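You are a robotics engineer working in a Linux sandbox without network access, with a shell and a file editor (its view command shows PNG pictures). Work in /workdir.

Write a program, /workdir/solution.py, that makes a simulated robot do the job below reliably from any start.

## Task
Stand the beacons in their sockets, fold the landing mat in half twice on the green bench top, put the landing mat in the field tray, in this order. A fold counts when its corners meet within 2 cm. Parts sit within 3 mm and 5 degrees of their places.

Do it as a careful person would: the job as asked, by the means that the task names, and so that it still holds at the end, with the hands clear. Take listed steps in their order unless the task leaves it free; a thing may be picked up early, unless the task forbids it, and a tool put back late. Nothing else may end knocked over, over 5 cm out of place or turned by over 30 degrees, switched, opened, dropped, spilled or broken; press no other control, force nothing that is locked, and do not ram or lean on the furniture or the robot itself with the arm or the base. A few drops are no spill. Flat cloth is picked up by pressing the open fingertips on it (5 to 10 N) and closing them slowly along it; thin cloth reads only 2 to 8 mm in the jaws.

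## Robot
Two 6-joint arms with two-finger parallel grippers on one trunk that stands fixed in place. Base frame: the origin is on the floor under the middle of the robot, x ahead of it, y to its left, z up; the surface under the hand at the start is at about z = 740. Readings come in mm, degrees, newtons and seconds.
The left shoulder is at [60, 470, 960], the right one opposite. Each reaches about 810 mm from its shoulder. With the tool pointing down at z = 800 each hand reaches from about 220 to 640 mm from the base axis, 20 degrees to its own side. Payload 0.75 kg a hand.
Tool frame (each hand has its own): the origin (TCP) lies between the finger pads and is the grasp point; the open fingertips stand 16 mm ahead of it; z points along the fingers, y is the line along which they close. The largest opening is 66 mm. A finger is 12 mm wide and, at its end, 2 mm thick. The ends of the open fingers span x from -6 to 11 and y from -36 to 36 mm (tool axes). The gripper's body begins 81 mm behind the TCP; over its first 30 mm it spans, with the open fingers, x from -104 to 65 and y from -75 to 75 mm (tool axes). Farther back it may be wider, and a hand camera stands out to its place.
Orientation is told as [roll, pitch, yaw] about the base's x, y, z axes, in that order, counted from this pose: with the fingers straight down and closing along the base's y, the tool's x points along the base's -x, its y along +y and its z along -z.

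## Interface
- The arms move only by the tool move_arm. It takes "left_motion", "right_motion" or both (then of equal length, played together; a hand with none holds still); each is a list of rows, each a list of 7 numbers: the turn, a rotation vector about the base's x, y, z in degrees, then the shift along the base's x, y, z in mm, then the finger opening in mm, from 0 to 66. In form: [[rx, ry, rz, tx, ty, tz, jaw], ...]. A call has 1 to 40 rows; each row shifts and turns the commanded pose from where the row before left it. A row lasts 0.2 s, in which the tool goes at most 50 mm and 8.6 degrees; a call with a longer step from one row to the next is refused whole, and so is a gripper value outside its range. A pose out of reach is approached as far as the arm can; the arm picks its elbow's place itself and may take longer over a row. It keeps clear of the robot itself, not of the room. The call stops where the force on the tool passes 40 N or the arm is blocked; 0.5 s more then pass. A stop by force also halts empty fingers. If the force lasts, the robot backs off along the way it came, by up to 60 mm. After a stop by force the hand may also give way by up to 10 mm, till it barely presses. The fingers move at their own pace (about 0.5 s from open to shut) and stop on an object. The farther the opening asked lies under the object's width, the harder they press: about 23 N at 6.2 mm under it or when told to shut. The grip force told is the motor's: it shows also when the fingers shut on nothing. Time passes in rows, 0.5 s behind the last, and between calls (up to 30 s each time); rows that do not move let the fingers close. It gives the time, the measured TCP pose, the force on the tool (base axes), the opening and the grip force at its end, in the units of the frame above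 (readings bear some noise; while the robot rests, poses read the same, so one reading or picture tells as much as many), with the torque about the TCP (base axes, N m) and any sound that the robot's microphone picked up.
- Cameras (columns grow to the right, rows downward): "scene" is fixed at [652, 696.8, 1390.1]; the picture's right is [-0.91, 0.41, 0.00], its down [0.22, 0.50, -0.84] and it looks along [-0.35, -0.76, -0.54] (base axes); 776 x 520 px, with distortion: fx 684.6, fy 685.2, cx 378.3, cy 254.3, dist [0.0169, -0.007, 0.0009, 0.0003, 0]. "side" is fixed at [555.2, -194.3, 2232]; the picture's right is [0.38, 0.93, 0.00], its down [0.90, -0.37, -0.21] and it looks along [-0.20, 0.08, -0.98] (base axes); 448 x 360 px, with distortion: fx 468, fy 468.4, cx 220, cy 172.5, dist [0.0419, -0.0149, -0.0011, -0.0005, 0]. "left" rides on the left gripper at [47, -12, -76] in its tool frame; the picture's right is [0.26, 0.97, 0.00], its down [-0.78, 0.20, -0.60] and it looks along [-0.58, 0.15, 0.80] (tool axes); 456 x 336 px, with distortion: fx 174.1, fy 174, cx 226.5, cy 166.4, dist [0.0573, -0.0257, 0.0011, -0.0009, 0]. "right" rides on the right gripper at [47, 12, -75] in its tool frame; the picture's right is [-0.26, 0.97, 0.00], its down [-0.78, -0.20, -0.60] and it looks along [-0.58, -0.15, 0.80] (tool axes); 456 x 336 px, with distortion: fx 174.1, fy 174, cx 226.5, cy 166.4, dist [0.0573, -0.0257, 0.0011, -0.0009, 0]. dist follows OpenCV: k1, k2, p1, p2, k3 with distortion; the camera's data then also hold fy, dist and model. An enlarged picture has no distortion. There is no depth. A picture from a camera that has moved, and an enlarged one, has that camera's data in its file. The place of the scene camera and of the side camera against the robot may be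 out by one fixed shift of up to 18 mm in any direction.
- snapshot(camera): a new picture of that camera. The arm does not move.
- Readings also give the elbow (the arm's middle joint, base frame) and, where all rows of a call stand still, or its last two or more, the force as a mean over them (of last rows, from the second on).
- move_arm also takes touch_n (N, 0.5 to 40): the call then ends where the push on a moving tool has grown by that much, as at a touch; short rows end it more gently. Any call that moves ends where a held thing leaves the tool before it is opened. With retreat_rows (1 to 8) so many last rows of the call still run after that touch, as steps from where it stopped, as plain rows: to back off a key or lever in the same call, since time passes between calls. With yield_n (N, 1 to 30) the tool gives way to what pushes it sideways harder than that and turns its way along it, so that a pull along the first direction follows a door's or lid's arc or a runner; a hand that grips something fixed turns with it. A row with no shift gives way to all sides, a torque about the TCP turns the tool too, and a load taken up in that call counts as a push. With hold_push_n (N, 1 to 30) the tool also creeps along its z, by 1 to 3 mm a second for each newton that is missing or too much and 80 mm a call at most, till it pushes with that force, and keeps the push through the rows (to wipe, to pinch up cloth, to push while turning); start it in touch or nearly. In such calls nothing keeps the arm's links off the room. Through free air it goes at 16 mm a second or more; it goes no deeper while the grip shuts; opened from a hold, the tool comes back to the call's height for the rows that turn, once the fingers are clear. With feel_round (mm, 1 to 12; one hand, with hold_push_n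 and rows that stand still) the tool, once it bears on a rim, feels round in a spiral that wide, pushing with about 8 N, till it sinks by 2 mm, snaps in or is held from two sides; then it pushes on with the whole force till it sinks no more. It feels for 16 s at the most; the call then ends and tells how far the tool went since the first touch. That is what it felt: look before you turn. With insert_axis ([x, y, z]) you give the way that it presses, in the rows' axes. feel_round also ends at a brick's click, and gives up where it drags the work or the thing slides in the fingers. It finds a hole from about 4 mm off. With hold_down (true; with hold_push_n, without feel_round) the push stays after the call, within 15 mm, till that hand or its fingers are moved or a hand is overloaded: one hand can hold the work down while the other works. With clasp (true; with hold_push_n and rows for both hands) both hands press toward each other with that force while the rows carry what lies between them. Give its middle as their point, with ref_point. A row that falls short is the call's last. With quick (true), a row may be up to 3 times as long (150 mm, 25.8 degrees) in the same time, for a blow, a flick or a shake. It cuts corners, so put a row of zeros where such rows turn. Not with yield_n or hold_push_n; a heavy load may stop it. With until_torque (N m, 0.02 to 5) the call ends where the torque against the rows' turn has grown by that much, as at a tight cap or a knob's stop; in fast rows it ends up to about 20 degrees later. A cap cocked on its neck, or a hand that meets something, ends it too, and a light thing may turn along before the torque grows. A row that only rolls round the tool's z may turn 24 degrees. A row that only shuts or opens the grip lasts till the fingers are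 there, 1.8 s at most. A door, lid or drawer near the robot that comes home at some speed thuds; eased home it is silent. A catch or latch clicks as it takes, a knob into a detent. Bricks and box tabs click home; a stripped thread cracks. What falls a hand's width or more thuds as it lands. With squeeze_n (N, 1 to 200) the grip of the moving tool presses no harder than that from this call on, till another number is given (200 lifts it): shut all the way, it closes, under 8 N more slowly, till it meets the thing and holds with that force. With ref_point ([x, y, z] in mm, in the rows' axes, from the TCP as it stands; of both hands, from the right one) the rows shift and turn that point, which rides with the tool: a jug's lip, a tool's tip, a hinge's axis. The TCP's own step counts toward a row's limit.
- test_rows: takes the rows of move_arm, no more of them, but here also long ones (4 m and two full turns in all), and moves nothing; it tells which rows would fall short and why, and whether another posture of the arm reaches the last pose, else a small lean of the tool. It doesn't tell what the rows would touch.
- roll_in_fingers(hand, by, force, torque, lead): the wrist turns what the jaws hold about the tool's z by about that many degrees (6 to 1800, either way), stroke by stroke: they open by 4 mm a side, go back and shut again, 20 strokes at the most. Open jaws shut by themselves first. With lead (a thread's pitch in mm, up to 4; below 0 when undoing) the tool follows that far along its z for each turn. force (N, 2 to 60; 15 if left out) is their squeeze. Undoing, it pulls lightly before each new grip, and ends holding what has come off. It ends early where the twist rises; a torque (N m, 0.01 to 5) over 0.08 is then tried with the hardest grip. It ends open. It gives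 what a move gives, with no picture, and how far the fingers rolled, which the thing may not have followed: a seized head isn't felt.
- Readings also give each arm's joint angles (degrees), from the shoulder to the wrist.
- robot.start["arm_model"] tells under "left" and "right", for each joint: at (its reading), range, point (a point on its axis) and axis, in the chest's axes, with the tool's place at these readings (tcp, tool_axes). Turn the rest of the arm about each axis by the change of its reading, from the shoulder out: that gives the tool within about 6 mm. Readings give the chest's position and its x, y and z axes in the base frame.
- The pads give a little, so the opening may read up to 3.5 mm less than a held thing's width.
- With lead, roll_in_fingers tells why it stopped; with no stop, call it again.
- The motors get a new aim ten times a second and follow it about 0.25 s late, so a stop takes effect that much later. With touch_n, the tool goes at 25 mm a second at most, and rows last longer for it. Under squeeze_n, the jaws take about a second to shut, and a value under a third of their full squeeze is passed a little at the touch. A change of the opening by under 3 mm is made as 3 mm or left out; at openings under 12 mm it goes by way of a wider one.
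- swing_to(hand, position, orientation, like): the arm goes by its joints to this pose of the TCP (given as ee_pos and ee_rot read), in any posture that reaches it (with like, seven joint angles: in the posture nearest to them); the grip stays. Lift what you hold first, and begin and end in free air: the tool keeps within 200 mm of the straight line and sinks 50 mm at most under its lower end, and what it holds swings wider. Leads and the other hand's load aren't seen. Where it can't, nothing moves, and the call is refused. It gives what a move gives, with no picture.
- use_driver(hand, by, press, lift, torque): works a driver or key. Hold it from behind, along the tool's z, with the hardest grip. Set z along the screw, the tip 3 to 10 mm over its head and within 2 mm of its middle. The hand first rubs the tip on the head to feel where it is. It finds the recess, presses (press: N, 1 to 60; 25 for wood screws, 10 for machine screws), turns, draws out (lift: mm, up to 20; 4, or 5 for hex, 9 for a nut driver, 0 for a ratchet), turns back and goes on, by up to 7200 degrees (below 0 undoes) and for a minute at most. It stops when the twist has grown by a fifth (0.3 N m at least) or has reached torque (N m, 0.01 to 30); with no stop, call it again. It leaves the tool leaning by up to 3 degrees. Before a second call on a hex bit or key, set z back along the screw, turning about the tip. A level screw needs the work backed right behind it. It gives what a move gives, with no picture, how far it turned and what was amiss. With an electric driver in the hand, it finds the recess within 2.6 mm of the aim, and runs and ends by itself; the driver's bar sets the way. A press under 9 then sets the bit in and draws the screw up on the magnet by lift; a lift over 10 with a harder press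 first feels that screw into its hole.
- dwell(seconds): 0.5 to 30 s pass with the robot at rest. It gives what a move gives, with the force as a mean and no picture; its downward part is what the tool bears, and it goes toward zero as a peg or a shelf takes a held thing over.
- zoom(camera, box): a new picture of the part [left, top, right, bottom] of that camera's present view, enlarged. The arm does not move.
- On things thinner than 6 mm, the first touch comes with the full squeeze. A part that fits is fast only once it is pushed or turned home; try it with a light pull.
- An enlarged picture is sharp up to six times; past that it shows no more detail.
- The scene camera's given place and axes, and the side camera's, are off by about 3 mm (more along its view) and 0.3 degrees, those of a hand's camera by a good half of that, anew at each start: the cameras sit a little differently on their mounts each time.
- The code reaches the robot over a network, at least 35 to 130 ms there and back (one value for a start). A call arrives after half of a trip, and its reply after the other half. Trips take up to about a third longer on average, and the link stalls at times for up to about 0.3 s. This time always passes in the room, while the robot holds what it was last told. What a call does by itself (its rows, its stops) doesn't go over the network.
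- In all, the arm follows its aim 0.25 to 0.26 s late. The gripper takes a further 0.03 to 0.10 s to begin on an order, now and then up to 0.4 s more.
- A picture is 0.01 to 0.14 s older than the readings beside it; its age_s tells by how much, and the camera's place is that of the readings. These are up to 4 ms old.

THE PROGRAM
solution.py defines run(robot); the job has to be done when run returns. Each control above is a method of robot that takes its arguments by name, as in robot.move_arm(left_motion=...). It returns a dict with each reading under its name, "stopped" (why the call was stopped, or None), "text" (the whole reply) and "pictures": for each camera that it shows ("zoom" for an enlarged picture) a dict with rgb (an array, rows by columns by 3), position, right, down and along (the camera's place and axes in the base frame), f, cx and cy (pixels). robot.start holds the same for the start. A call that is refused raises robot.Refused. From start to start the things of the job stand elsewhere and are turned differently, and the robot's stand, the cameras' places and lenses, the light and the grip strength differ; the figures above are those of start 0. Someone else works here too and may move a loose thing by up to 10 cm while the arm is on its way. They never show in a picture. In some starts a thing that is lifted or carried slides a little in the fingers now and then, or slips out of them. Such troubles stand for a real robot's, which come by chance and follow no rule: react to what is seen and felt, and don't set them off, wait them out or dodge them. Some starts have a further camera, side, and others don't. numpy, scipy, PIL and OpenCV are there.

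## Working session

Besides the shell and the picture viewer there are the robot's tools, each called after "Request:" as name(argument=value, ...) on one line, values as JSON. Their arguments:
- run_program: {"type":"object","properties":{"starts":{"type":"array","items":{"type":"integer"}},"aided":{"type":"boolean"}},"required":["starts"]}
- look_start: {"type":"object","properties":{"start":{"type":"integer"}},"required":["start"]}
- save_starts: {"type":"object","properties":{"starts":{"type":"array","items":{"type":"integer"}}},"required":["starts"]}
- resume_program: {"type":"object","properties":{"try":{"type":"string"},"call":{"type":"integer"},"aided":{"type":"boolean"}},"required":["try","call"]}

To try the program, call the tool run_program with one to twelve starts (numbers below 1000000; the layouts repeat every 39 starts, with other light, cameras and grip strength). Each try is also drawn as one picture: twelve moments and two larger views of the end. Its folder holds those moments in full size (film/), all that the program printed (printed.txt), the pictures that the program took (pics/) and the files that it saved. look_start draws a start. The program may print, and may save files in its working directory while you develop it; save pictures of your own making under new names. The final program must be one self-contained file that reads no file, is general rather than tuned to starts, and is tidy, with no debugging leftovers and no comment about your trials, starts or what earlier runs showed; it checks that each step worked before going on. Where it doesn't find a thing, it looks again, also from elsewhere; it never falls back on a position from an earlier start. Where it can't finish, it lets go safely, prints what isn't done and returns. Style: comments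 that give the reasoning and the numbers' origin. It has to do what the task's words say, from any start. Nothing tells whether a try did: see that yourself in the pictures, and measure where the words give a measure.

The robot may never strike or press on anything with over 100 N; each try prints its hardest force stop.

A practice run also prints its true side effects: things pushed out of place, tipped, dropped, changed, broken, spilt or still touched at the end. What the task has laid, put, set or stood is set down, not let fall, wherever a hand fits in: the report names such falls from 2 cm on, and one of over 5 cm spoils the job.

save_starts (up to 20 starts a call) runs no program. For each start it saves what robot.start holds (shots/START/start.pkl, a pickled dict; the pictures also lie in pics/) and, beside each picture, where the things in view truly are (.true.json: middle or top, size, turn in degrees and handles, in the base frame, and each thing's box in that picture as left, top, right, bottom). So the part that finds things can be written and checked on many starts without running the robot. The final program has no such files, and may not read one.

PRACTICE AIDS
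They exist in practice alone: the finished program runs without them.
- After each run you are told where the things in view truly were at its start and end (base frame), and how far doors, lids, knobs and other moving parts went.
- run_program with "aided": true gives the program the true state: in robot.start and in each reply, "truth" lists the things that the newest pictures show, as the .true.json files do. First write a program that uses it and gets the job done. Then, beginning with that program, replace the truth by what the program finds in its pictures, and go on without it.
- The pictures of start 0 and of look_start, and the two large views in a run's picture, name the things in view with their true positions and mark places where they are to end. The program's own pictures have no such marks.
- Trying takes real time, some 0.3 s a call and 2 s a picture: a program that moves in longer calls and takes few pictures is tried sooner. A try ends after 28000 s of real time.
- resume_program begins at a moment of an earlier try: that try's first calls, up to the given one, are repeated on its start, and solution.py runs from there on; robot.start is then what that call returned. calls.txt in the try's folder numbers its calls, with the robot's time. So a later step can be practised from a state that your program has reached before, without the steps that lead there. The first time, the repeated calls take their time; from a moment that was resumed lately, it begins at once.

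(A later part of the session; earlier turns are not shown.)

```bash
cd /workdir && cat src/50_pinch.py src/70_main.py
```

```text
# ---------------------------------------------------------------- taking hold of cloth

PINCH_JAWS = 46.0      # narrower pinches only push the cloth together; wider ones crease more of it
OUTSIDE = 4.0          # the outer finger stands on the bench, this far off the edge
INSET = 13.0           # from a corner along its edge: the whole 12 mm finger stays on the cloth
CLOTH = 0.3            # held cloth reads 0.6 mm or more, empty jaws read 0
PUSH = 8.0             # the task's 5 to 10 N
INNER_BEARS = 0.17     # N m: the push on a fingertip 23 mm off the middle gives 0.2 and more


class Hold(NamedTuple):
    """A pinch across an edge of the cloth, `inset` from a corner's tip (0: no corner is near).
    The hand looks along the edge, and comes down with its outer finger lower by `tilt`."""
    tip: np.ndarray
    along: np.ndarray
    inward: np.ndarray
    inset: float = INSET
    lean: float = 0.0
    jaws: float = PINCH_JAWS
    tilt: float = 3.5
    floor: float = BENCH
    on_edge: bool = True
    outside: float = OUTSIDE

    @property
    def edge(self):
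        return self.tip + self.inset * self.along

    @property
    def bite(self):
        """The length of cloth that the pinch takes up."""
        return self.jaws - self.outside

    @property
    def axis(self):
        """Turning about this lowers the inner finger."""
        return at_height(left_of(self.inward), 0)

    def pose(self, height=0.0, more_tilt=0.0):
        middle = self.edge + self.on_edge * (self.jaws / 2 - self.outside) * self.inward
        R = turn(-(self.tilt + more_tilt) * self.axis) @ tool_axes(heading_of(self.along), self.lean)
        behind = 0.01 * max(self.lean, 0) * max(height - 12, 0)      # a leaning hand's camera looks far ahead
        return tips_at(at_height(middle - behind * self.along, self.floor + height), R)

    def closing_rows(self):
        """Cloth that is pushed together faster than it can buckle only packs up flat. So the first
        36 mm go in the gripper's smallest steps, with a pause after each."""
        slow = np.repeat(np.maximum(self.jaws - 3 * np.arange(1, 13), 14), 2)
        return [(np.zeros(3), np.zeros(3), jaw) for jaw in (*slow, *np.linspace(slow[-1], 0, 4)[1:], 0, 0, 0)]

    def within_reach(self, side):
        """The same pinch with the least lean that lets the arm get there."""
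        return min((self._replace(lean=lean) for lean in range(-40, 46, 5)),
                   key=lambda hold: abs(hold.lean) + 20 * max(0, 18 - reach_to_spare(side, hold.pose())))


def corner_near(view, guess, outward, radius):
    """The point of the mat's outline near `guess` that lies farthest `outward`; None if the
    picture doesn't show one with bench round it."""
    plan = Plan([view], guess - 150, guess + 150)
    outline = Mat(plan).outline
    if outline is None or not (norm(outline - guess) < radius).any():
        return None
    near = outline[norm(outline - guess) < radius]
    tip = near[(near @ outward).argmax()].astype(float)
    save_plan('corner', plan, [outline], [guess, tip]); say('  corner d%d' % DEV['n'], rnd(tip), 'was', rnd(guess))  #DEV
    seen = plan.at(morph(plan.known, cv2.MORPH_ERODE, 3), [tip])[0] > 0.5
    return tip if seen and norm(tip - guess) < radius - 3 else None


def edge_near(view, hold):
    """The hold, shifted so that its outer finger just misses the outermost layer."""
    plan = Plan([view], hold.edge - 110, hold.edge + 110)
    outline = Mat(plan).outline
    if outline is None or not hold.on_edge:
        return hold
    save_plan('edge', plan, [outline], [hold.edge])  #DEV
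    across, along = (outline - hold.edge) @ hold.inward, (outline - hold.edge) @ hold.along
    near = (np.abs(along) < 9) & (np.abs(across) < 25) & (plan.at(morph(plan.known, cv2.MORPH_ERODE, 3), outline) > 0.5)
    if near.sum() < 8:
        return hold
    say('  edge d%d off %.1f' % (DEV['n'], np.percentile(across[near], 20)))  #DEV
    return hold._replace(tip=hold.tip + np.percentile(across[near], 20) * hold.inward)


class Pincher:
    """Pinches edges of the mat with one hand or with both at once."""

    def __init__(self, rig, room):
        self.rig, self.room = rig, room

    def pinch(self, holds, level=True):
        rig = self.rig
        holds = self.come_down(holds)
        self.level(holds) if level else self.press(holds, 3.0)
        if DEV.get('down'): brief(rig, 'DOWN', list(holds)[0])  #DEV
        if DEV.get('film'): film_pinch(rig, holds); self.room.forget_mat(); return holds  #DEV
        rig.play({side: hold.closing_rows() for side, hold in holds.items()},
                 hold_push_n=PUSH if level else 3.0, insert_axis=DOWN)
        if DEV.get('down'): brief(rig, 'SHUT %.1f' % rig.opening(list(holds)[0]), list(holds)[0])  #DEV
        self.room.forget_mat()
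        return holds

    def take(self, holds, level=True):
        """Pinch and ease off the bench. Returns the holds, with the insets as they came out."""
        rig, taken = self.rig, {}
        for attempt in range(3):
            wanted = self.pinch({side: hold for side, hold in holds.items() if side not in taken}, level or attempt > 0)
            insets = {side: (rig.tips(side)[:2] - hold.tip) @ hold.along for side, hold in wanted.items()}
            weak = [side for side in wanted if rig.readings[side + "_finger_force"] < 12]
            if weak:      # the gripper stopped at the first touch
                rig.play({side: [(np.zeros(3), np.zeros(3), jaw) for jaw in (3.5, 0.0)] for side in weak})
            rig.rise(wanted, 20, 12.0)
            say('PINCH', [(s, rig.opening(s), rig.readings[s + '_finger_force'], rnd(insets[s]), rnd(rig.tips(s))) for s in wanted])  #DEV
            taken.update({side: hold._replace(inset=insets[side]) for side, hold in wanted.items()
                          if rig.opening(side) > CLOTH})
            if len(taken) == len(holds):
                return taken
            holds = {**holds, **wanted}
        raise Trouble("the mat could not be pinched")

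    def come_down(self, holds):
        """Close in on the edges by the hands' own pictures. The hands only sink and untilt, since
        the joints' friction shifts a hand whenever it reverses."""
        rig, room = self.rig, self.room
        rig.rise(holds, 70)
        rig.go({side: hold.pose(80, 2) for side, hold in holds.items()}, step=48.0,
               jaws={side: hold.jaws for side, hold in holds.items()}, squeeze_n=20)
        for side, hold in holds.items():
            view = rig.hand_view(side, room.marks)[0]
            tip = corner_near(view, hold.tip, -np.sign(hold.inset) * hold.along - hold.inward, 60) if hold.inset else None
            holds[side] = edge_near(view, hold) if tip is None else hold._replace(tip=tip)
        rig.go({side: hold.pose(45, 2) for side, hold in holds.items()})
        holds = {side: edge_near(rig.hand_view(side, room.marks)[0], hold) for side, hold in holds.items()}
        for height, tilt in ((28, 1.5), (20, 1.0), (15, 0.5), (12, 0.0)):
            rig.go({side: hold.pose(height, tilt) for side, hold in holds.items()})
        if any(norm(rig.pose(side).p - hold.pose(12).p) > 25 for side, hold in holds.items()):
            raise Trouble("a hand did not get to the mat")
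        return holds

    def press(self, sides, push=PUSH):
        """The soft arm needs some 25 mm of creep to cross the gap and build up the push."""
        rig = self.rig
        for _ in range(3):
            if not rig.hold_still(sides, 13, hold_push_n=push, hold_down=True, insert_axis=DOWN):
                break

    def level(self, holds):
        """A pinch needs both fingertips down, which takes the closing line level within a degree;
        the readings don't tell it that well. So each hand lands on its outer finger and rolls
        until the torque shows that the inner one bears."""
        rig = self.rig
        self.press(holds)
        rolls, rolled = dict.fromkeys(holds, 0.7), dict.fromkeys(holds, 0)
        for _ in range(18):
            rig.play({side: [(rolls[side] * hold.axis, np.zeros(3), hold.jaws)] + [(np.zeros(3), np.zeros(3), hold.jaws)] * 2
                      for side, hold in holds.items()}, hold_push_n=PUSH, hold_down=True, insert_axis=DOWN)
            for side, hold in holds.items():
                bears = np.array(rig.readings[side + "_torque"]) @ hold.axis < -INNER_BEARS
                DEV.setdefault('T' + side, []).append((rnd(np.degrees(np.arcsin(rig.pose(side).R[:, 2] @ at_height(hold.inward, 0))), 1), rnd(100 * np.array(rig.readings[side + "_torque"]) @ hold.axis)))  #DEV
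                if rolls[side] < 0:
                    rolls[side] = 0.7
                elif rolls[side] and bears:      # at the very first step it may have borne all along
                    rolls[side] = 0.0 if rolled[side] else -3.5
                rolled[side] += 1
            if not any(rolls.values()):
                break
        for side in holds:      # the touch also tells the hand's true height
            say('  LEVEL', side, 'z', rnd(rig.tips(side)[2] - BENCH, 1), 'off', rnd((rig.tips(side)[:2] - holds[side].edge) @ holds[side].inward - holds[side].on_edge * (holds[side].jaws / 2 - holds[side].outside), 1), DEV.pop('T' + side))  #DEV
            rig.error[side] = rig.error[side].shifted((holds[side].floor - rig.tips(side)[2]) * UP)


# ---------------------------------------------------------------- the job

class Job:
    """The steps in their order, each followed by a look at whether it worked."""

    def __init__(self, robot):
        self.rig = Rig(robot)
        self.room = Room(self.rig)
        self.beacons, self.folding = Beacons(self.rig, self.room), Folding(self.rig, self.room)

    def stand_beacons(self):
        self.room.survey()
        if 'truth' in self.rig.robot.start: set_frame(self.room, self.room.look_at_mat())  #DEV
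        self.beacons.run()

    def expect(self, least, most):
        """The mat, if the share of its full size that it covers is as expected."""
        mat = self.folding.look()
        if not least < mat.area / MAT**2 < most:
            raise Trouble("the mat covers %.2f of its full size" % (mat.area / MAT**2))
        return mat

    def fold_once(self):
        self.folding.keep_at(self.folding.fold_once)
        self.expect(0.3, 0.6)      # a half, less the pleats

    def fold_again(self):
        self.folding.keep_at(self.folding.fold_again)
        self.expect(0.1, 0.33)

    def in_tray(self):
        mat = self.folding.look((200, -750), (650, 220))
        self.room.look_at_tray()
        tray = self.room.tray
        cloth = np.argwhere(mat.mask & mat.plan.masks[ORANGE])[:, ::-1] + mat.plan.low - tray.middle
        return (np.abs(cloth @ np.array([tray.ahead, left_of(tray.ahead)]).T) < TRAY_INSIDE / 2).all(1).mean() > 0.97

    def stow(self):
        for _ in range(2):
            self.folding.keep_at(self.folding.stow)
            if self.in_tray():
                return
        raise Trouble("the mat does not lie inside the tray")

    def give_up(self):
        if self.room.tray:
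            if self.rig.opening("right") < WIDE - 12 and self.rig.readings["right_finger_force"] > 8 and self.rig.opening("right") > 20:
                self.beacons.press_down(30)
                self.beacons.let_go()
            self.folding.put_down()
        self.rig.park()


def run(robot):
    job = Job(robot)
    steps = [("standing the beacons", job.stand_beacons), ("the first fold", job.fold_once),
             ("the second fold", job.fold_again), ("putting the mat in the tray", job.stow),
             ("seeing that the beacons still stand", job.beacons.run)]
    for number, (_, step) in enumerate(steps):
        try:
            step()
        except (Trouble, robot.Refused) as trouble:
            print("Stopped, because", trouble)
            print("Not done:", "; ".join(name for name, _ in steps[number:]))
            job.give_up()
            return
    print("Done: the beacons stand, and the folded mat lies in the tray.")
```

```bash
cd /workdir && for s in 1 17 3 6 7 20 14 16 19 24 33; do echo "== s$s"; grep -hE "^(VAR|FOLD1|F2 holds|  DOWN|  SHUT|F2=|LINE|  L |L1=|S[0-9]=|IN=|L2=|TROUBLE|GAVE)" runs/043_start$s/log.txt | cut -c1-230; done
```

```text
== s1
VAR first False (10, 14) (17, 6)
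FOLD1 err [-1, -12, -1] [1, 9, -17] open 0.4
F2 holds [[357, -100], [467, -114]] [40, 0] gap 36 spare [12, 44] stand 54
  DOWN [[-11, 275, 4], [-20, -19, 1], [-21, -25, 18], [-10, 287, 5]] tips [361, -86, 0] spread 313
  SHUT 2.4 [[-18, 252, 3], [-20, -5, 1], [-31, -17, 0], [-18, 259, 4]] tips [365, -85, 1] spread 277
F2= [[3, 6, 1], [6, 5, 8], [-5, -2, 20], [-3, -9, 2]] at [342, 3] spread 22 flat 17 open 0.17
LINE 10 14 jaws 65 lean 0 uv [[1, 8, 1], [-1, 7, 8], [1, 19, 20], [-5, 23, 2]]
  L down [[3, 7, 2], [-1, 9, 10], [1, 19, 24], [-6, 19, 4]] tips [1, -11]
  L shut [[-4, -8, 0], [-1, -3, 4], [7, -3, 17], [-8, 12, 5]]
  L up [[2, 2, 0], [0, 5, 5], [8, 7, 19], [-8, 14, 2]]
L1= [[2, 5, 0], [2, 0, 5], [-5, 4, 18], [2, -10, 1]] at [345, 8] spread 23 flat 16 open 0.16
  DOWN [[-80, 107, 0], [-79, 97, 4], [-88, 103, 17], [-80, 88, 1]] tips [427, -90, 3] spread 23
  SHUT 2.4 [[-80, 89, 0], [-80, 76, 3], [-88, 77, 17], [-72, 72, 0]] tips [426, -87, 3] spread 24
S0= [[0, 10, 0], [-1, -1, 1], [-9, -3, 18], [9, -7, 0]] at [344, -10] spread 26 flat 19 open 0.14
S1= [[5, 13, 0], [-1, -9, 4], [-7, 7, 17], [3, -10, 4]] at [367, -147] spread 24 flat 23 open 0.13
S2= [[3, 13, 4], [-1, -3, 5], [-10, -1, 22], [9, -8, 5]] at [372, -421] spread 26 flat 22 open 0.14
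IN= [[-1, 10, 4], [0, -1, 6], [-7, 1, 22], [9, -10, 5]] at [372, -419] spread 26 flat 22 open 0.15
LINE 20 6 jaws 65 lean 0 uv [[14, -4, 4], [4, 3, 6], [11, 7, 22], [-8, 2, 5]]
  L down [[12, -6, 4], [4, 0, 6], [12, 0, 23], [-8, 3, 4]] tips [-1, 0]
  L shut [[13, 2, 13], [-7, 0, 6], [7, -4, 28], [-9, 0, 4]]
  L up [[14, 0, 10], [-3, 0, 5], [9, 4, 27], [-9, 0, 5]]
L2= [[-7, 8, 10], [4, 1, 5], [-6, 1, 27], [9, -9, 5]] at [374, -419] spread 28 flat 23 open 0.15
== s17
VAR first True (17, 6) (10, 6)
FOLD1 err [-6, -6, 14] [4, 6, 2] open 0.4
F2 holds [[341, -113], [453, -124]] [40, 0] gap 38 spare [8, 61] stand 43
  DOWN [[2, 307, 16], [-17, -27, 1], [-25, -32, 0], [5, 312, 3]] tips [343, -88, 0] spread 346
  SHUT 1.8 [[2, 267, 13], [11, -16, 15], [-21, -11, 0], [4, 271, 1]] tips [346, -87, 0] spread 288
F2= [[-31, 9, 17], [30, 20, 18], [8, -53, 25], [-6, 25, 0]] at [352, 1] spread 82 flat 79 open 0.19
LINE 17 6 jaws 65 lean 0 uv [[16, 20, 17], [-17, -32, 18], [-56, 32, 25], [11, -9, 0]]
  L down [[19, 19, 0], [-16, -36, 17], [-53, 31, 24], [11, -13, 1]] tips [2, -4]
  L shut [[16, -7, 2], [-17, -12, 15], [-54, 36, 33], [9, -4, 0]]
  L up [[19, 2, 0], [-15, -8, 15], [-53, 43, 27], [8, -1, 3]]
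L1= [[-15, 25, 0], [16, 8, 15], [4, -55, 27], [-4, 21, 3]] at [347, -2] spread 87 flat 83 open 0.16
  DOWN [[-75, 112, 0], [-39, 95, 15], [-53, 31, 18], [-62, 108, 3]] tips [405, -88, 4] spread 86
  SHUT 1.8 [[-76, 95, 4], [-39, 76, 16], [-52, 12, 14], [-64, 88, 0]] tips [407, -85, 4] spread 87
S0= [[-15, 29, 3], [17, 8, 15], [5, -55, 19], [-8, 18, 1]] at [350, -17] spread 88 flat 86 open 0.14
S1= [[-17, 22, 2], [12, 7, 15], [11, -39, 69], [-6, 11, 7]] at [365, -162] spread 95 flat 67 open 0.14
S2= [[-5, 11, 6], [22, 7, 16], [-20, -18, 24], [3, 1, 5]] at [358, -430] spread 49 flat 48 open 0.17
IN= [[-6, 9, 7], [22, 5, 15], [-19, -13, 27], [3, 0, 4]] at [360, -428] spread 46 flat 44 open 0.17
LINE 13 6 jaws 65 lean 0 uv [[9, 2, 7], [-13, -15, 15], [1, 26, 27], [-4, 1, 4]]
  L down [[8, 2, 7], [-13, -23, 14], [1, 21, 28], [-5, 2, 5]] tips [-2, -3]
  L shut [[8, 0, 8], [-11, 0, 8], [-9, -3, 50], [-4, 1, 4]]
  L up [[10, 7, 8], [-6, 0, 11], [0, 19, 42], [-2, 5, 4]]
L2= [[-6, 8, 8], [10, 1, 12], [-9, -8, 40], [4, -1, 4]] at [355, -429] spread 39 flat 21 open 0.16
== s3
VAR first False (10, 6) (17, 14)
FOLD1 err [4, -1, 1] [4, 5, 1] open 0.45
F2 holds [[333, -105], [461, -116]] [32, 0] gap 33 spare [15, 49] stand 42
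  DOWN [[-4, 312, 0], [-21, -24, 0], [-20, -31, 0], [-10, 311, 0]] tips [334, -84, 0] spread 343
  SHUT 2.0 [[-13, 282, 2], [-13, -1, 11], [-19, 0, 0], [-24, 272, 10]] tips [337, -83, 0] spread 283
F2= [[1, 8, 0], [7, 9, 17], [1, -2, 16], [-9, -15, 11]] at [317, 39] spread 29 flat 29 open 0.19
LINE 10 6 jaws 65 lean -5 uv [[3, 0, 0], [0, -5, 17], [-3, 7, 16], [-6, 23, 11]]
  L down [[3, 0, 0], [0, -5, 17], [-3, 7, 15], [-6, 23, 11]] tips [3, -7]
  L shut [[-1, -7, 3], [-4, -8, 16], [-1, -6, 17], [-5, 22, 10]]
  L up [[3, -2, 1], [-1, -7, 13], [-1, 2, 13], [-5, 21, 11]]
L1= [[1, 7, 1], [8, 7, 13], [1, 1, 13], [-10, -15, 11]] at [318, 40] spread 29 flat 28 open 0.19
  DOWN [[-81, 121, 0], [-73, 122, 12], [-82, 117, 11], [-93, 100, 9]] tips [400, -73, 3] spread 30
  SHUT 2.3 [[-79, 97, 0], [-72, 98, 10], [-81, 92, 11], [-92, 77, 7]] tips [400, -70, 3] spread 29
S0= [[1, 6, 0], [10, 8, 9], [0, 2, 11], [-11, -15, 3]] at [317, 17] spread 31 flat 30 open 0.16
S1= [[9, 9, 0], [5, 3, 3], [-6, -2, 2], [-9, -11, 3]] at [343, -137] spread 27 flat 27 open 0.15
S2= [[10, 8, 5], [5, 5, 8], [-10, -6, 7], [-5, -7, 6]] at [362, -427] spread 25 flat 25 open 0.16
IN= [[9, 7, 4], [5, 5, 10], [-9, -5, 8], [-5, -7, 5]] at [362, -426] spread 23 flat 22 open 0.17
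LINE 20 14 jaws 65 lean 0 uv [[6, -12, 4], [7, -8, 10], [10, 10, 8], [6, 8, 5]]
  L down [[5, -13, 4], [6, -9, 11], [9, 9, 7], [5, 8, 5]] tips [1, -2]
  L shut [[8, -6, 4], [0, -1, 28], [7, 4, 15], [2, 0, 4]]
  L up [[8, -6, 4], [4, -4, 25], [9, 7, 11], [2, 3, 4]]
L2= [[4, 7, 4], [4, 2, 24], [-7, -4, 11], [-1, -5, 4]] at [363, -428] spread 21 flat 15 open 0.17
TROUBLE the hand did not come to rest round the beacon
== s6
VAR first True (17, 14) (10, 14)
FOLD1 err [-2, -8, 10] [12, 3, 1] open 0.41
F2 holds [[331, -110], [449, -120]] [32, 0] gap 27 spare [16, 60] stand 40
  DOWN [[13, 298, 10], [-13, -23, 1], [-26, -27, 0], [12, 303, 0]] tips [333, -85, 0] spread 332
  SHUT 1.9 [[30, 271, 9], [-4, -6, 44], [-20, -2, 20], [23, 269, 1]] tips [338, -87, 0] spread 281
F2= [[-10, -4, 7], [32, 27, 6], [-1, -1, 6], [-21, -22, 1]] at [348, 17] spread 72 flat 72 open 0.2
LINE 17 14 jaws 65 lean -5 uv [[13, 20, 7], [10, -32, 6], [10, 11, 6], [6, 40, 1]]
  L down [[14, 20, 5], [16, -32, 8], [10, 8, 4], [7, 40, 0]] tips [1, -8]
  L shut [[13, -2, 6], [15, -14, 8], [3, 1, 27], [6, 15, 0]]
  L up [[14, 2, 6], [16, -19, 9], [4, 13, 25], [7, 22, 0]]
L1= [[-1, 4, 6], [15, 20, 9], [-3, -9, 24], [-12, -15, 0]] at [352, 22] spread 44 flat 43 open 0.18
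  DOWN [[-70, 125, 4], [-54, 143, 9], [-72, 116, 19], [-81, 107, 0]] tips [421, -100, 3] spread 46
  SHUT 2.2 [[-63, 108, 5], [-48, 127, 9], [-70, 99, 19], [-77, 92, 0]] tips [420, -97, 3] spread 46
S0= [[-1, 1, 5], [18, 21, 9], [-5, -6, 18], [-12, -15, 0]] at [354, 5] spread 48 flat 47 open 0.16
S1= [[1, 0, 4], [25, 23, 8], [-13, -8, 11], [-13, -16, 0]] at [368, -118] spread 55 flat 55 open 0.14
S2= [[0, 1, 10], [25, 21, 12], [-10, -8, 20], [-15, -15, 4]] at [368, -414] spread 54 flat 53 open 0.16
IN= [[-2, 1, 9], [22, 21, 12], [-7, -7, 19], [-14, -15, 4]] at [366, -414] spread 51 flat 50 open 0.16
LINE 13 14 jaws 65 lean 0 uv [[3, 4, 9], [3, -26, 12], [1, 13, 20], [-1, 24, 4]]
  L down [[4, 6, 9], [4, -25, 12], [1, 12, 19], [-1, 24, 4]] tips [1, -1]
  L shut [[-1, -5, 12], [6, -8, 12], [-3, 0, 27], [-2, 0, 4]]
  L up [[4, -2, 9], [9, -24, 14], [1, 6, 24], [0, 5, 4]]
L2= [[-2, -1, 7], [12, 18, 14], [-6, -7, 21], [-5, -9, 4]] at [371, -408] spread 33 flat 32 open 0.16
== s7
VAR first False (17, 6) (10, 6)
FOLD1 err [-8, -11, -4] [12, 10, -13] open 0.43
F2 holds [[337, -117], [457, -127]] [40, 0] gap 45 spare [6, 60] stand 39
  DOWN [[-22, 303, 2], [-25, -20, 1], [-36, -29, 15], [-15, 310, 4]] tips [356, -93, 0] spread 341
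  SHUT 1.9 [[-45, 281, 6], [-14, -11, 1], [-30, -29, 10], [-46, 276, 6]] tips [368, -106, 1] spread 310
F2= [[-34, 24, 0], [-7, 16, 13], [56, -63, 23], [-16, 22, 2]] at [347, 7] spread 127 flat 125 open 0.18
== s20
VAR first True (10, 6) (17, 14)
FOLD1 err [6, -7, -14] [8, -1, 1] open 0.42
F2 holds [[325, -112], [447, -122]] [32, 0] gap 29 spare [15, 63] stand 34
  DOWN [[16, 303, 14], [-22, -32, 0], [-29, -29, 0], [9, 305, 28]] tips [335, -91, 0] spread 339
  SHUT 1.9 [[28, 267, 13], [-10, -14, 0], [-19, -13, 0], [17, 267, 27]] tips [337, -89, 0] spread 285
F2= [[-8, 20, 9], [0, 16, 16], [26, -59, 9], [-19, 22, 6]] at [338, -2] spread 93 flat 93 open 0.18
== s14
VAR first True (10, 14) (17, 6)
FOLD1 err [-6, -8, 7] [3, 6, 1] open 0.44
F2 holds [[333, -114], [459, -117]] [36, 0] gap 40 spare [2, 52] stand 37
  DOWN [[-25, 303, 6], [-18, -29, 5], [-23, -32, 0], [-20, 309, 0]] tips [334, -88, 0] spread 341
  SHUT 1.9 [[-22, 267, 5], [-27, -1, 21], [-21, -4, 20], [-26, 260, 0]] tips [339, -89, 1] spread 272
F2= [[23, 17, 1], [-12, -3, 1], [-8, -3, 10], [-3, -12, 0]] at [298, -6] spread 40 flat 40 open 0.19
LINE 10 14 jaws 65 lean 0 uv [[-3, -24, 1], [8, 15, 1], [6, 12, 10], [-4, 15, 0]]
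  L down [[-3, -24, 1], [8, 15, 1], [6, 12, 10], [-4, 15, 0]] tips [-2, -1]
  L shut [[-2, 2, 7], [1, 2, 5], [-2, 1, 12], [-8, 10, 0]]
  L up [[-2, -11, 1], [5, 12, 0], [4, 9, 10], [-8, 13, 0]]
L1= [[13, 11, 2], [-9, -1, 0], [-5, 1, 10], [1, -10, 0]] at [298, -8] spread 25 flat 25 open 0.19
  DOWN [[-88, 121, 2], [-108, 108, 0], [-104, 111, 9], [-99, 100, 0]] tips [397, -117, 1] spread 24
  SHUT 2.2 [[-81, 101, 3], [-101, 91, 0], [-97, 91, 9], [-91, 82, 1]] tips [397, -115, 1] spread 23
S0= [[13, 11, 2], [-10, -1, 0], [-5, 0, 9], [1, -10, 0]] at [304, -28] spread 26 flat 26 open 0.16
S1= [[18, 8, 3], [-7, 10, 0], [-11, -5, 6], [1, -13, 0]] at [343, -191] spread 32 flat 31 open 0.15
S2= [[18, 8, 9], [-6, 6, 5], [-10, -4, 16], [-1, -10, 5]] at [347, -466] spread 31 flat 30 open 0.16
IN= [[16, 7, 7], [-7, 5, 4], [-9, -3, 14], [0, -10, 4]] at [345, -467] spread 28 flat 27 open 0.17
LINE 20 6 jaws 65 lean 0 uv [[-1, -29, 7], [14, -11, 4], [10, -4, 14], [-1, -5, 4]]
  L down [[-1, -29, 7], [13, -10, 4], [10, -7, 13], [-1, -5, 4]] tips [-1, -1]
  L shut [[4, -39, 9], [0, 4, 25], [-6, 4, 36], [-2, -25, 5]]
  L up [[4, -38, 9], [11, -7, 6], [10, -16, 22], [-2, -24, 5]]
L2= [[13, 11, 8], [-14, -7, 5], [-7, -1, 22], [8, -4, 5]] at [351, -460] spread 32 flat 32 open 0.17
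== s16
VAR first False (10, 6) (17, 14)
TROUBLE the beacon is no longer where it stood
FOLD1 err [5, -9, 9] [12, 11, 9] open 0.43
F2 holds [[334, -100], [447, -115]] [24, -16] gap 26 spare [16, 16] stand 53
  DOWN [[13, 311, 9], [-9, -7, 16], [-24, -21, 8], [3, 318, 1]] tips [335, -82, 0] spread 341
  SHUT 20.3 [[-5, 297, 9], [-11, -10, 16], [-21, -16, 12], [-16, 305, 1]] tips [343, -90, 3] spread 321
F2= [[6, 2, 1], [8, 12, 7], [-4, -11, 4], [-10, -3, 0]] at [332, 41] spread 25 flat 25 open 0.2
LINE 10 6 jaws 65 lean -15 uv [[2, 1, 1], [8, -7, 7], [0, 17, 4], [10, 16, 0]]
  L down [[1, 0, 1], [8, -7, 7], [0, 17, 3], [10, 16, 0]] tips [1, -2]
  L shut [[2, 0, 1], [5, -8, 13], [0, 17, 5], [10, 14, 1]]
  L up [[3, 1, 4], [7, 4, 15], [1, 18, 3], [3, 2, 2]]
L1= [[3, 3, 4], [0, 4, 14], [-7, -10, 3], [4, 2, 2]] at [333, 40] spread 19 flat 16 open 0.19
  DOWN [[-79, 124, 6], [-81, 127, 15], [-91, 109, 1], [-76, 124, 2]] tips [415, -80, -2] spread 25
  SHUT 2.6 [[-78, 104, 3], [-82, 104, 14], [-91, 90, 3], [-80, 103, 2]] tips [415, -78, -2] spread 20
S0= [[4, 4, 4], [1, 6, 14], [-9, -14, 2], [5, 4, 5]] at [330, 16] spread 25 flat 23 open 0.16
S1= [[5, 2, 2], [0, 3, 12], [-12, -6, 4], [8, 2, 3]] at [349, -129] spread 22 flat 22 open 0.15
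S2= [[7, 1, 5], [3, 5, 13], [-13, -8, 7], [4, 2, 4]] at [349, -417] spread 21 flat 21 open 0.16
IN= [[6, 2, 5], [2, 4, 15], [-13, -10, 6], [4, 4, 4]] at [349, -418] spread 23 flat 23 open 0.17
LINE 20 14 jaws 65 lean 0 uv [[8, -4, 5], [12, -2, 15], [11, 19, 6], [10, -3, 4]]
  L down [[7, -4, 5], [12, -3, 15], [11, 17, 6], [10, -4, 4]] tips [0, -2]
  L shut [[9, -1, 5], [10, -1, 15], [12, 9, 11], [4, 3, 4]]
  L up [[9, -4, 4], [12, -3, 15], [11, 13, 8], [7, 2, 4]]
L2= [[4, 3, 5], [4, 6, 12], [-9, -6, 7], [2, -2, 4]] at [349, -417] spread 18 flat 18 open 0.17
TROUBLE the beacon is not in the fingers
== s19
VAR first True (17, 14) (10, 14)
FOLD1 err [-1, -10, 10] [-2, 8, 10] open 0.44
F2 holds [[313, -112], [441, -126]] [28, 0] gap 25 spare [16, 70] stand 27
  DOWN [[16, 304, 10], [-29, -17, 11], [-27, -26, 0], [14, 311, 2]] tips [321, -92, 0] spread 340
  SHUT 1.8 [[7, 265, 12], [-24, 2, 17], [-19, 3, 0], [-2, 264, 3]] tips [327, -91, 0] spread 265
F2= [[0, 4, 5], [-1, 12, 3], [2, -15, 15], [-1, -2, 0]] at [321, 24] spread 30 flat 27 open 0.19
LINE 17 14 jaws 65 lean 0 uv [[8, 5, 5], [15, 0, 3], [-7, 16, 15], [5, 10, 0]]
  L down [[8, 5, 5], [15, 2, 3], [-7, 17, 15], [5, 11, 0]] tips [1, -3]
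  L shut [[8, 4, 5], [14, 2, 4], [-6, 11, 15], [4, 11, 0]]
  L up [[7, 8, 4], [14, 10, 4], [-4, 13, 8], [0, 4, 0]]
L1= [[-2, 2, 4], [-7, 7, 3], [2, -9, 8], [8, 0, 0]] at [321, 22] spread 19 flat 18 open 0.19
  DOWN [[-81, 120, 4], [-86, 124, 3], [-78, 108, 8], [-72, 116, 0]] tips [400, -94, -1] spread 19
  SHUT 2.1 [[-77, 102, 5], [-85, 104, 6], [-79, 85, 8], [-71, 98, 0]] tips [402, -89, -1] spread 20
S0= [[0, 5, 5], [-7, 7, 6], [-1, -12, 9], [7, 1, 0]] at [322, 2] spread 20 flat 20 open 0.16
S1= [[5, 10, 4], [-10, 6, 4], [-2, -14, 4], [7, -1, 1]] at [345, -126] spread 25 flat 25 open 0.15
S2= [[7, 9, 7], [-7, 7, 7], [-7, -14, 8], [7, -3, 6]] at [359, -420] spread 27 flat 27 open 0.16
IN= [[6, 8, 6], [-8, 7, 5], [-5, -12, 8], [7, -3, 5]] at [358, -421] spread 23 flat 23 open 0.16
LINE 13 14 jaws 65 lean 0 uv [[1, -14, 6], [9, -3, 5], [-7, 7, 8], [-8, -8, 5]]
  L down [[1, -15, 6], [9, -3, 6], [-8, 6, 8], [-9, -9, 6]] tips [-1, -2]
  L shut [[-5, 0, 4], [-6, 5, 6], [-10, 4, 15], [-10, -18, 4]]
  L up [[-2, -7, 4], [6, -3, 4], [-10, 1, 7], [-9, -18, 4]]
L2= [[-1, 2, 4], [-9, 6, 4], [-2, -10, 7], [12, 3, 4]] at [361, -421] spread 21 flat 21 open 0.17
TROUBLE the beacon is not in the fingers
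== s24
VAR first False (10, 14) (17, 6)
FOLD1 err [5, 3, 9] [3, 5, 1] open 0.43
F2 holds [[327, -115], [448, -122]] [40, 0] gap 46 spare [12, 63] stand 29
  DOWN [[4, 324, 9], [-27, -19, 0], [-26, -24, 0], [-2, 319, 0]] tips [333, -98, 0] spread 349
  SHUT 2.1 [[-17, 287, 8], [-23, 3, 12], [-18, 2, 0], [-23, 281, 2]] tips [339, -97, 1] spread 285
F2= [[-3, 0, 5], [8, 19, 14], [4, -7, 18], [-9, -13, 2]] at [306, 10] spread 38 flat 36 open 0.19
LINE 10 14 jaws 65 lean 0 uv [[-10, 25, 5], [-3, 4, 14], [-20, 24, 18], [-16, 37, 2]]
  L down [[-10, 25, 5], [-3, 4, 14], [-20, 24, 18], [-16, 37, 2]] tips [1, -1]
  L shut [[-10, 24, 8], [1, 7, 17], [-22, 20, 22], [-17, 38, 2]]
  L up [[-10, 23, 7], [-3, 5, 16], [-22, 23, 18], [-17, 38, 2]]
L1= [[-2, 2, 7], [6, 19, 16], [5, -7, 19], [-9, -13, 2]] at [306, 9] spread 38 flat 35 open 0.19
  DOWN [[-79, 117, 7], [-71, 133, 16], [-72, 108, 19], [-86, 102, 2]] tips [383, -105, -2] spread 37
  SHUT 1.8 [[-73, 87, 8], [-71, 103, 16], [-73, 75, 18], [-81, 75, 2]] tips [383, -100, -1] spread 33
S0= [[2, 4, 7], [4, 17, 15], [0, -11, 17], [-6, -9, 2]] at [306, -20] spread 30 flat 28 open 0.15
S1= [[7, 3, 2], [-3, 15, 14], [-5, -10, 23], [1, -9, 1]] at [334, -153] spread 28 flat 25 open 0.15
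S2= [[16, 10, 5], [1, 15, 20], [-9, -16, 18], [-7, -9, 6]] at [361, -443] spread 38 flat 36 open 0.15
  DOWN [[-47, 136, 6], [-61, 142, 20], [-67, 113, 19], [-68, 117, 5]] tips [423, -567, 2] spread 33
  SHUT 3.9 [[-45, 128, 6], [-59, 134, 20], [-65, 105, 18], [-66, 109, 6]] tips [422, -565, 2] spread 33
S0= [[13, 8, 14], [-1, 15, 28], [-6, -13, 27], [-7, -10, 14]] at [358, -446] spread 32 flat 29 open 0.16
S2= [[13, 10, 13], [-1, 16, 27], [-5, -14, 25], [-7, -11, 13]] at [354, -411] spread 32 flat 30 open 0.16
IN= [[12, 10, 5], [-1, 16, 20], [-4, -14, 18], [-7, -11, 6]] at [354, -411] spread 31 flat 30 open 0.16
LINE 20 6 jaws 65 lean 0 uv [[-13, -3, 5], [0, 3, 20], [-21, 24, 18], [-17, 25, 6]]
  L down [[-14, -3, 5], [0, 2, 20], [-21, 23, 18], [-17, 25, 6]] tips [0, -2]
  L shut [[-13, -12, 5], [-2, 2, 23], [-22, 12, 23], [-17, 16, 6]]
  L up [[-13, -10, 5], [-1, 0, 21], [-18, 14, 20], [-16, 16, 5]]
L2= [[12, 9, 5], [-4, 12, 21], [-3, -11, 20], [-6, -11, 5]] at [359, -405] spread 29 flat 27 open 0.16
== s33
VAR first True (17, 6) (10, 6)
FOLD1 err [17, 0, -7] [45, -8, 2] open 0.39
F2 holds [[341, -115], [464, -132]] [40, 0] gap 47 spare [10, 58] stand 43
  DOWN [[2, 288, 2], [3, -37, 2], [-40, -29, 14], [-16, 288, 9]] tips [363, -89, 0] spread 326
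  SHUT 1.7 [[6, 256, 4], [10, -56, 0], [-37, -4, 17], [-11, 256, 8]] tips [368, -90, 0] spread 313
F2= [[8, -10, 6], [30, 29, 7], [-12, -1, 23], [-26, -19, 7]] at [356, 25] spread 74 flat 74 open 0.18
LINE 17 6 jaws 65 lean -20 uv [[-8, 10, 6], [7, -32, 7], [12, 19, 23], [7, 42, 7]]
  L down [[-5, 8, 0], [8, -38, 2], [14, 17, 16], [9, 42, 0]] tips [2, -6]
  L shut [[-5, -10, 1], [16, -7, 1], [15, -2, 16], [11, 12, 0]]
  L up [[-6, -3, 3], [19, -8, 8], [15, 17, 18], [10, 20, 2]]
L1= [[18, -5, 2], [7, 19, 8], [-14, -6, 18], [-10, -9, 0]] at [354, 31] spread 36 flat 33 open 0.17
  DOWN [[-27, 113, 2], [-34, 140, 8], [-61, 118, 16], [-55, 107, 0]] tips [399, -84, -1] spread 39
  SHUT 1.9 [[-32, 86, 2], [-44, 114, 7], [-69, 85, 21], [-57, 83, 6]] tips [399, -83, -1] spread 42
S0= [[19, -6, 2], [9, 24, 9], [-20, -8, 21], [-7, -11, 4]] at [344, 4] spread 44 flat 42 open 0.14
S1= [[20, -5, 5], [2, 21, 7], [-17, -5, 13], [-5, -11, 5]] at [351, -157] spread 38 flat 37 open 0.13
S2= [[19, -4, 5], [3, 24, 8], [-20, -14, 23], [-2, -5, 9]] at [360, -449] spread 47 flat 44 open 0.14
IN= [[19, -6, 5], [3, 21, 10], [-19, -10, 21], [-3, -6, 8]] at [360, -448] spread 41 flat 38 open 0.15
LINE 13 6 jaws 65 lean 0 uv [[-23, -6, 5], [8, -12, 10], [-1, 25, 21], [-9, 10, 8]]
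  L down [[-23, -7, 5], [8, -13, 10], [0, 24, 21], [-9, 10, 8]] tips [-1, 0]
  L shut [[-22, -31, 7], [9, -30, 9], [-6, 6, 21], [-9, -14, 8]]
  L up [[-21, -31, 7], [10, -31, 10], [0, 0, 23], [-8, -13, 7]]
L2= [[19, -4, 7], [0, 19, 10], [-17, -9, 23], [-2, -7, 7]] at [376, -431] spread 40 flat 36 open 0.15
```

```bash
cd /workdir && cat src/40_beacons.py src/35_room.py
```

```text
# ---------------------------------------------------------------- step 1: the beacons

BEACON_JAWS = 58.0     # 11 mm to spare each side, yet clear of a neighbour 70 mm away
SLIDE = 16.0           # a beacon that slides in the fingers catches again this much lower, by its round top
LOW_CARRY = TRAY_RIM + SLIDE + 3            # a carried foot clears the tray and the mat's ridge ...
HIGH_CARRY = BENCH + BEACON_HEIGHT + 22     # ... or also the standing beacons
RIGHTING_LEAN = -32.0  # a fallen beacon is taken at this lean and stands a quarter turn later: at
                       # both ends the hand's body clears the bench by 15 mm or more
DOWN = [0.0, 0.0, -1.0]


def distance_to_leg(point, a, b):
    share = np.clip((point - a) @ (b - a) / max((b - a) @ (b - a), 1e-9), 0, 1)
    return norm(point - a - share * (b - a))


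class Beacons:
    """Takes the beacons to their sockets with the right hand, which alone reaches the tray."""

    def __init__(self, rig, room):
        self.rig, self.room = rig, room
        self.grip = np.zeros(3)     # the held beacon's foot in tool axes
        self.lean = 0.0             # the hand's lean with that beacon upright
        self.width = 0.0            # the opening that goes with that grip
        self.unseen_slide = False
        self.others = []

    def free_sockets(self):
        return [socket for socket in self.room.tray.sockets
                if all(norm((foot - socket)[:2]) > 8 for foot in self.room.beacons)]

    def loose(self):
        return [foot for foot in self.room.beacons
                if all(norm((foot - socket)[:2]) > 8 for socket in self.room.tray.sockets)]

    def run(self):
        rig, room = self.rig, self.room
        for _ in range(14):
            room.look_at_beacons()
            if not self.free_sockets():
                return
            if not self.loose():
                raise Trouble("a beacon was not found")
            try:
                fallen = self.take(min(self.loose(), key=lambda p: norm(p[:2] - room.tray.origin)))
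                if fallen:
                    self.pick_up(*fallen)
                elif self.lean > 20 or not self.seat():
                    self.set_aside()
            except Trouble as trouble:
                print("Trying again:", trouble)
                say("TROUBLE", trouble)  #DEV
            self.let_go()
            rig.park(["right"])
            room.look_at_tray()
        raise Trouble("the beacons would not go into their sockets")

    def grasp_for(self, foot):
        """The most upright grasp within reach whose fingers keep clear of the other things."""
        def cost(heading, lean):
            pose = Pose(foot + GRIP_HEIGHT * UP, tool_axes(heading, lean))
            fingers = foot[:2] + np.outer([-42, -32, 32, 42], left_of(way(heading)))
            gap = min([norm(fingers - other[:2]).min() - BEACON_RADIUS for other in self.others] + [30.0])
            return (2 * abs(lean) + 0.1 * abs(heading) + 3 * (30 - gap) + 50 * self.room.tray.covers(fingers, 4).any()
                    + 50 * max(0, 20 - reach_to_spare("right", pose)) + 50 * max(0, 12 - stand_clearance(pose)))
        return min(itertools.product(range(-60, 91, 15), range(-30, 46, 5)), key=lambda c: cost(*c))

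    def take(self, foot):
        """Come down in stages and look at each: the beacon may be moved while the hand is on its
        way. If it turns out to have fallen over, tell how it lies instead of taking it."""
        rig, room = self.rig, self.room
        self.others = [other for other in room.beacons if other is not foot]
        heights, stage = (130.0, 50.0, 0.0), 0
        for _ in range(12):
            if stage == 0:
                heading, self.lean = self.grasp_for(foot)
                say('TAKE', rnd(foot), heading, self.lean)  #DEV
            goal = Pose(foot + (GRIP_HEIGHT + heights[stage]) * UP, tool_axes(heading, self.lean))
            if rig.go({"right": goal}, step=(48.0, 25.0, 12.0)[stage], jaws={"right": BEACON_JAWS}):
                raise Trouble("the hand met something on its way to a beacon")
            if stage:
                rig.settle({"right": goal}, within=(3.0, 2.0)[stage - 1], degrees=1.0, tries=2)
            view, _ = rig.hand_view("right", room.marks)
            fallen = stage == 0 and find_lying(view, foot, room.tray)
            if fallen:
                return fallen
            before = foot
            fits = (fit_dome(view, guess, 3.0) for guess in [before] + find_domes(view))
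            foot = next((fit for fit in fits if fit is not None and norm(fit - before) < 130
                         and all(norm(fit - other) > 25 for other in self.others)), None)
            if foot is None:
                raise Trouble("the beacon is no longer where it stood")
            off = rig.pose("right").R.T @ (foot + GRIP_HEIGHT * UP - rig.pose("right").p)
            if norm(foot - before) > (25, 10, 10)[stage]:
                rig.go({"right": rig.pose("right").shifted(max(heights[1] - heights[stage], 0) * UP)})
                stage = 0
            elif stage < 2:
                stage += 1
            elif (np.abs(off) < [3, 4, 3]).all():
                break
        else:
            raise Trouble("the hand did not come to rest round the beacon")
        self.shut_on(foot)
        return None

    def shut_on(self, foot):
        self.rig.play({"right": [(np.zeros(3), np.zeros(3), jaw) for jaw in (48, 42, 37, 25)]})
        pose = self.rig.pose("right")
        self.grip, self.width, self.unseen_slide = pose.R.T @ (foot - pose.p), self.rig.opening("right"), False
        self.check_hold()

    def pick_up(self, point, axis):
        """Stand a fallen beacon on the bench. If it lies awkwardly for that, only lay it down
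        again where the next attempt will find it handy."""
        rig, room = self.rig, self.room
        spot = room.free_spot(room.tray.middle + [0, 200])
        off = wrap(heading_of(axis) - heading_of(point - SHOULDER["right"]))
        pose = Pose(point, tool_axes(heading_of(axis), RIGHTING_LEAN))
        handy = abs(off) < 115 and reach_to_spare("right", pose) > 15 and stand_clearance(pose) > 10
        say('FALLEN', rnd(point), rnd(axis, 2), handy)  #DEV
        lean = RIGHTING_LEAN if handy else 0.0
        reverse = 180 * (not handy and abs(off) > 90)      # keeps the wrist off its end stop
        for height, step in ((70, 40.0), (35, 15.0), (3, 10.0)):
            goal = Pose(point + height * UP, reaching("right", point, tool_axes(heading_of(axis) + reverse, lean)).R)
            if rig.go({"right": goal}, step=step, jaws={"right": BEACON_JAWS - 6}):
                break
            if height == 70:    # it may have rolled on
                point, axis = find_lying(rig.hand_view("right", room.marks)[0], point, room.tray) or (point, axis)
            else:
                rig.settle({"right": goal}, within=3.0, degrees=2.0, tries=2)
        self.shut_on(point - GRIP_HEIGHT * at_height(axis, 0))
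        rig.lift(["right"], 85)
        self.check_hold()
        if handy:
            self.lean = 90 + RIGHTING_LEAN
            rig.go({"right": self.holding_at(at_height(spot, HIGH_CARRY))}, step=30.0)
            rig.go({"right": self.holding_at(spot + 14 * UP)}, step=12.0)
        else:
            R = tool_axes(heading_of(spot - SHOULDER["right"]) + 80 - reverse)
            rig.follow({"right": [Pose(at_height(spot, z), R) for z in (HIGH_CARRY + 25, BENCH + 34)]}, step=20.0)
        self.check_hold()
        self.press_down(14)

    def check_hold(self):
        """The opening is steady to 0.3 mm; it narrows by 2 mm when the beacon slides."""
        opening = self.rig.opening("right")
        if not -5 < opening - 2 * DOME_RADIUS < 2.5:      # wider, the tray's wall is caught too
            raise Trouble("the beacon is not in the fingers")
        if opening < self.width - 1.2:
            self.grip = self.grip + SLIDE * tool_axes(0, self.lean).T @ DOWN
            self.width, self.unseen_slide = opening, True
            say('  SLID', opening)  #DEV

    def held_foot(self):
        pose = self.rig.pose("right")
        return pose.p + pose.R @ self.grip

    def holding_at(self, foot):
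        """The pose that has the held beacon upright with its foot there."""
        R = tool_axes(heading_of(self.room.tray.ahead), self.lean)
        return Pose(foot - R @ self.grip, R)

    def carry(self, *places):
        """Lift and carry over the places, as low as what stands on the way allows."""
        stops = [self.held_foot()[:2]] + [place[:2] for place in places]
        crowded = any(distance_to_leg(other[:2], a, b) < 65 for other in self.others for a, b in zip(stops, stops[1:]))
        z = HIGH_CARRY if crowded else LOW_CARRY
        for _ in range(3):      # the soft joints lag behind a lift
            if self.held_foot()[2] < z - 6:
                self.rig.go({"right": self.rig.pose("right").shifted((z - self.held_foot()[2]) * UP)}, step=20.0)
        self.check_hold()
        self.rig.follow({"right": [self.holding_at(at_height(place, z)) for place in places]}, step=30.0)
        self.check_hold()

    def look_at_load(self):
        """Find the held beacon anew (it may slide in the fingers); also tell whether the sockets
        are where they were."""
        self.check_hold()
        marks = self.room.marks
        view, fit = self.rig.hand_view("right", marks, self.held_foot() + BEACON)
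        view.masks[AMBER] |= view.masks[YELLOW]      # the dome's rim mirrors the green bench
        fits = (fit_dome(view, self.held_foot() + off * UP, 3.0) for off in (0, -7, 7))
        foot = next((foot for foot in fits if foot is not None), None)
        if foot is not None:
            pose = self.rig.pose("right")
            self.grip, self.unseen_slide = pose.R.T @ (foot - pose.p), False
        say('  grip', rnd(self.grip, 1))  #DEV
        return fit is not None and fit.met[marks[:, 6] == YELLOW].sum() >= 15

    def seat(self):
        """Stand the held beacon in the farthest free socket; tells whether it went in."""
        rig, room = self.rig, self.room
        for _ in range(3):
            socket = self.free_sockets()[0]
            say('SEAT', rnd(socket, 1))  #DEV
            self.carry(socket[:2] + 75 * room.tray.ahead, socket)
            if self.look_at_load():
                break
            rig.park(["right"])
            room.look_at_tray()
            room.look_at_beacons()
        else:
            return False
        aim = socket[:2]
        for attempt in range(4):
            if self.unseen_slide or (attempt and self.grip[2] > GRIP_HEIGHT + 7):      # held by its top, it pivots
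                return False
            rig.settle({"right": self.holding_at(at_height(aim, TRAY_RIM + 18))}, within=3.0, degrees=1.0, tries=2)
            self.sink_to(aim)
            if self.held_foot()[2] > SOCKET_TOP - 2:      # on the rim
                self.look_at_load()
                aim = aim - 0.5 * np.clip((self.held_foot() - socket)[:2], -3, 3)
                say('  RIM', rnd(self.held_foot() - socket, 1))  #DEV
                if attempt < 2:
                    continue
                self.press_down(12, feel_round=3)
            for _ in range(2):
                if self.held_foot()[2] > TRAY_FLOOR + 2:
                    self.press_down(10)
            self.look_at_load()
            say('  SEATED?', rnd(self.held_foot() - socket, 1))  #DEV
            if self.held_foot()[2] < TRAY_FLOOR + 5:
                return True
        return False

    def sink_to(self, aim):
        """The bore leaves 1 mm all round, but whenever the wrist reverses, its friction tilts the
        hand by a degree, 4 mm at the foot. So the hand only ever sinks, and steers as it does."""
        free = None
        for height in (17, 12, 8, 5, 2.5, -4, -9):
            if height in (12, 5, 2.5):
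                self.look_at_load()
            foot = self.held_foot()
            drop = np.clip(foot[2] - SOCKET_TOP - height, 1.5, 12 if height > 0 else 6.5)
            sideways = np.clip(aim - foot[:2], -0.8 * drop, 0.8 * drop) * (height > -9)
            self.rig.play({"right": [(np.zeros(3), at_height(sideways, -drop), self.rig.jaw["right"])]})
            say('   foot', rnd(self.held_foot() - at_height(aim, SOCKET_TOP), 1))  #DEV
            force = self.rig.readings["right_force"][2]
            free = force if free is None else free
            if force > free + 14:      # more than the joints' friction: it bears on the ring
                break

    def press_down(self, rows, **options):
        self.rig.hold_still(["right"], rows, hold_push_n=7, insert_axis=DOWN, **options)

    def set_aside(self):
        """Stand the held beacon on the bench near the tray, to take it again with a fresh, upright grip."""
        spot = self.room.free_spot(self.room.tray.middle + [0, 200])
        self.carry(spot)
        self.rig.go({"right": self.holding_at(spot + 10 * UP)}, step=12.0)
        self.press_down(14)

    def let_go(self):
        rig = self.rig
        rig.play({"right": [(np.zeros(3), np.zeros(3), jaw) for jaw in (42, BEACON_JAWS)]})
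        rig.go({"right": rig.pose("right").shifted(80 * UP)}, step=25.0)


# ---------------------------------------------------------------- what lies where

def box(low, high, z=BENCH):
    return np.array([(x, y, z) for x in (low[0], high[0]) for y in (low[1], high[1])], float)


class Room:
    """What the cameras last showed of the bench, the tray, the beacons and the mat."""

    def __init__(self, rig):
        self.rig = rig
        self.main = next(iter(rig.fixed))
        self.bench = self.cloth = np.zeros((0, 7))
        self.tray, self.beacons = None, []

    @property
    def marks(self):
        return np.vstack([self.bench, self.cloth] + ([self.tray.marks()] if self.tray else []))

    def forget_mat(self):
        """Once the mat has been touched, its old edges would mislead the hands' cameras."""
        self.cloth = self.cloth[:0]

    def survey(self):
        rig = self.rig
        rig.park()
        whole = rig.fixed_view(self.main)
        self.bench = bench_marks(whole)
        self.cloth = edge_marks(whole, ORANGE, 9.0)
        for name in rig.fixed:
            if name != self.main:
                other = rig.fixed_view(name)
                rig.fixed_fits[name] = locate(other, self.marks, other.eye, (0.5, 15.0), (20, 12, 8, 5, 4))
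                other.correct(turn(rig.fixed_fits[name].turn), rig.fixed_fits[name].shift, other.eye)  #DEV
                log_fit(rig, name, other, self.marks, rig.fixed_fits[name])  #DEV
        self.look_at_tray()

    def views_of(self, low, high, marks):
        """Pictures of a part of the bench, one after another for as long as more are asked for:
        from the fixed cameras, then from the right hand held high over it."""
        for name in self.rig.fixed:
            yield self.rig.fixed_view(name, box(low, high))
        for y in (-480.0, -250.0):
            self.rig.go({"right": Pose(np.array([340.0, y, 1040.0]), tool_axes(0, -15))}, step=48.0)
            yield self.rig.hand_view("right", marks)[0]

    def look_at_tray(self):
        low, high = (150, -800), (600, -150)
        for view in self.views_of(low, high, np.vstack([self.bench, self.cloth])):
            tray = find_tray(view, low, high)
            if tray and view.name in self.rig.fixed:
                view = self.rig.fixed_view(view.name, box(tray.middle - 200, tray.middle + 160))
            tray = tray and fit_tray(view, tray)
            if tray:
                self.tray = tray
                say('tray', view.name, rnd(tray.origin, 1), rnd(heading_of(tray.ahead), 1))  #DEV
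                return
        raise Trouble("the field tray was not found")

    def look_at_beacons(self):
        self.beacons = []
        for view in self.views_of((170, -800), (800, 100), self.marks):
            for foot in find_domes(view):
                if all(norm(foot - other) > 30 for other in self.beacons):
                    fitted = fit_dome(view, foot + 4 * UP * self.tray.covers(foot), 0.5)
                    self.beacons.append(foot if fitted is None else fitted)
            if len(self.beacons) >= 3:
                break
        say('beacons', rnd(self.beacons))  #DEV

    def free_spot(self, near):
        """The place on bare bench, 55 mm from everything, that is nearest to `near`."""
        low, high = near - 200, near + 200
        plan = Plan([self.rig.fixed_view(name, box(low, high)) for name in self.rig.fixed], low, high)
        spots = np.argwhere(morph(plan.masks[GREEN] | ~plan.known, cv2.MORPH_ERODE, 55))[:, ::-1] + plan.low
        spots = spots[(spots[:, 0] > 280) & ~self.tray.covers(spots, 55)]
        return at_height(spots[norm(spots - near).argmin()] if len(spots) else near, BENCH)

    def look_at_mat(self, low=(150, -250), high=(800, 600)):
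        views = [self.rig.fixed_view(name, box(low, high)) for name in self.rig.fixed]
        self.cloth = edge_marks(views[0], ORANGE, 9.0)
        mat = Mat(Plan(views, low, high))
        if mat.outline is not None: save_plan('mat', mat.plan, [mat.outline], [c.tip for c in mat.corners()]); say('mat', rnd([c.tip for c in mat.corners()]), 'area %.2f' % (mat.area / MAT**2), mat.whole)  #DEV
        return mat
```

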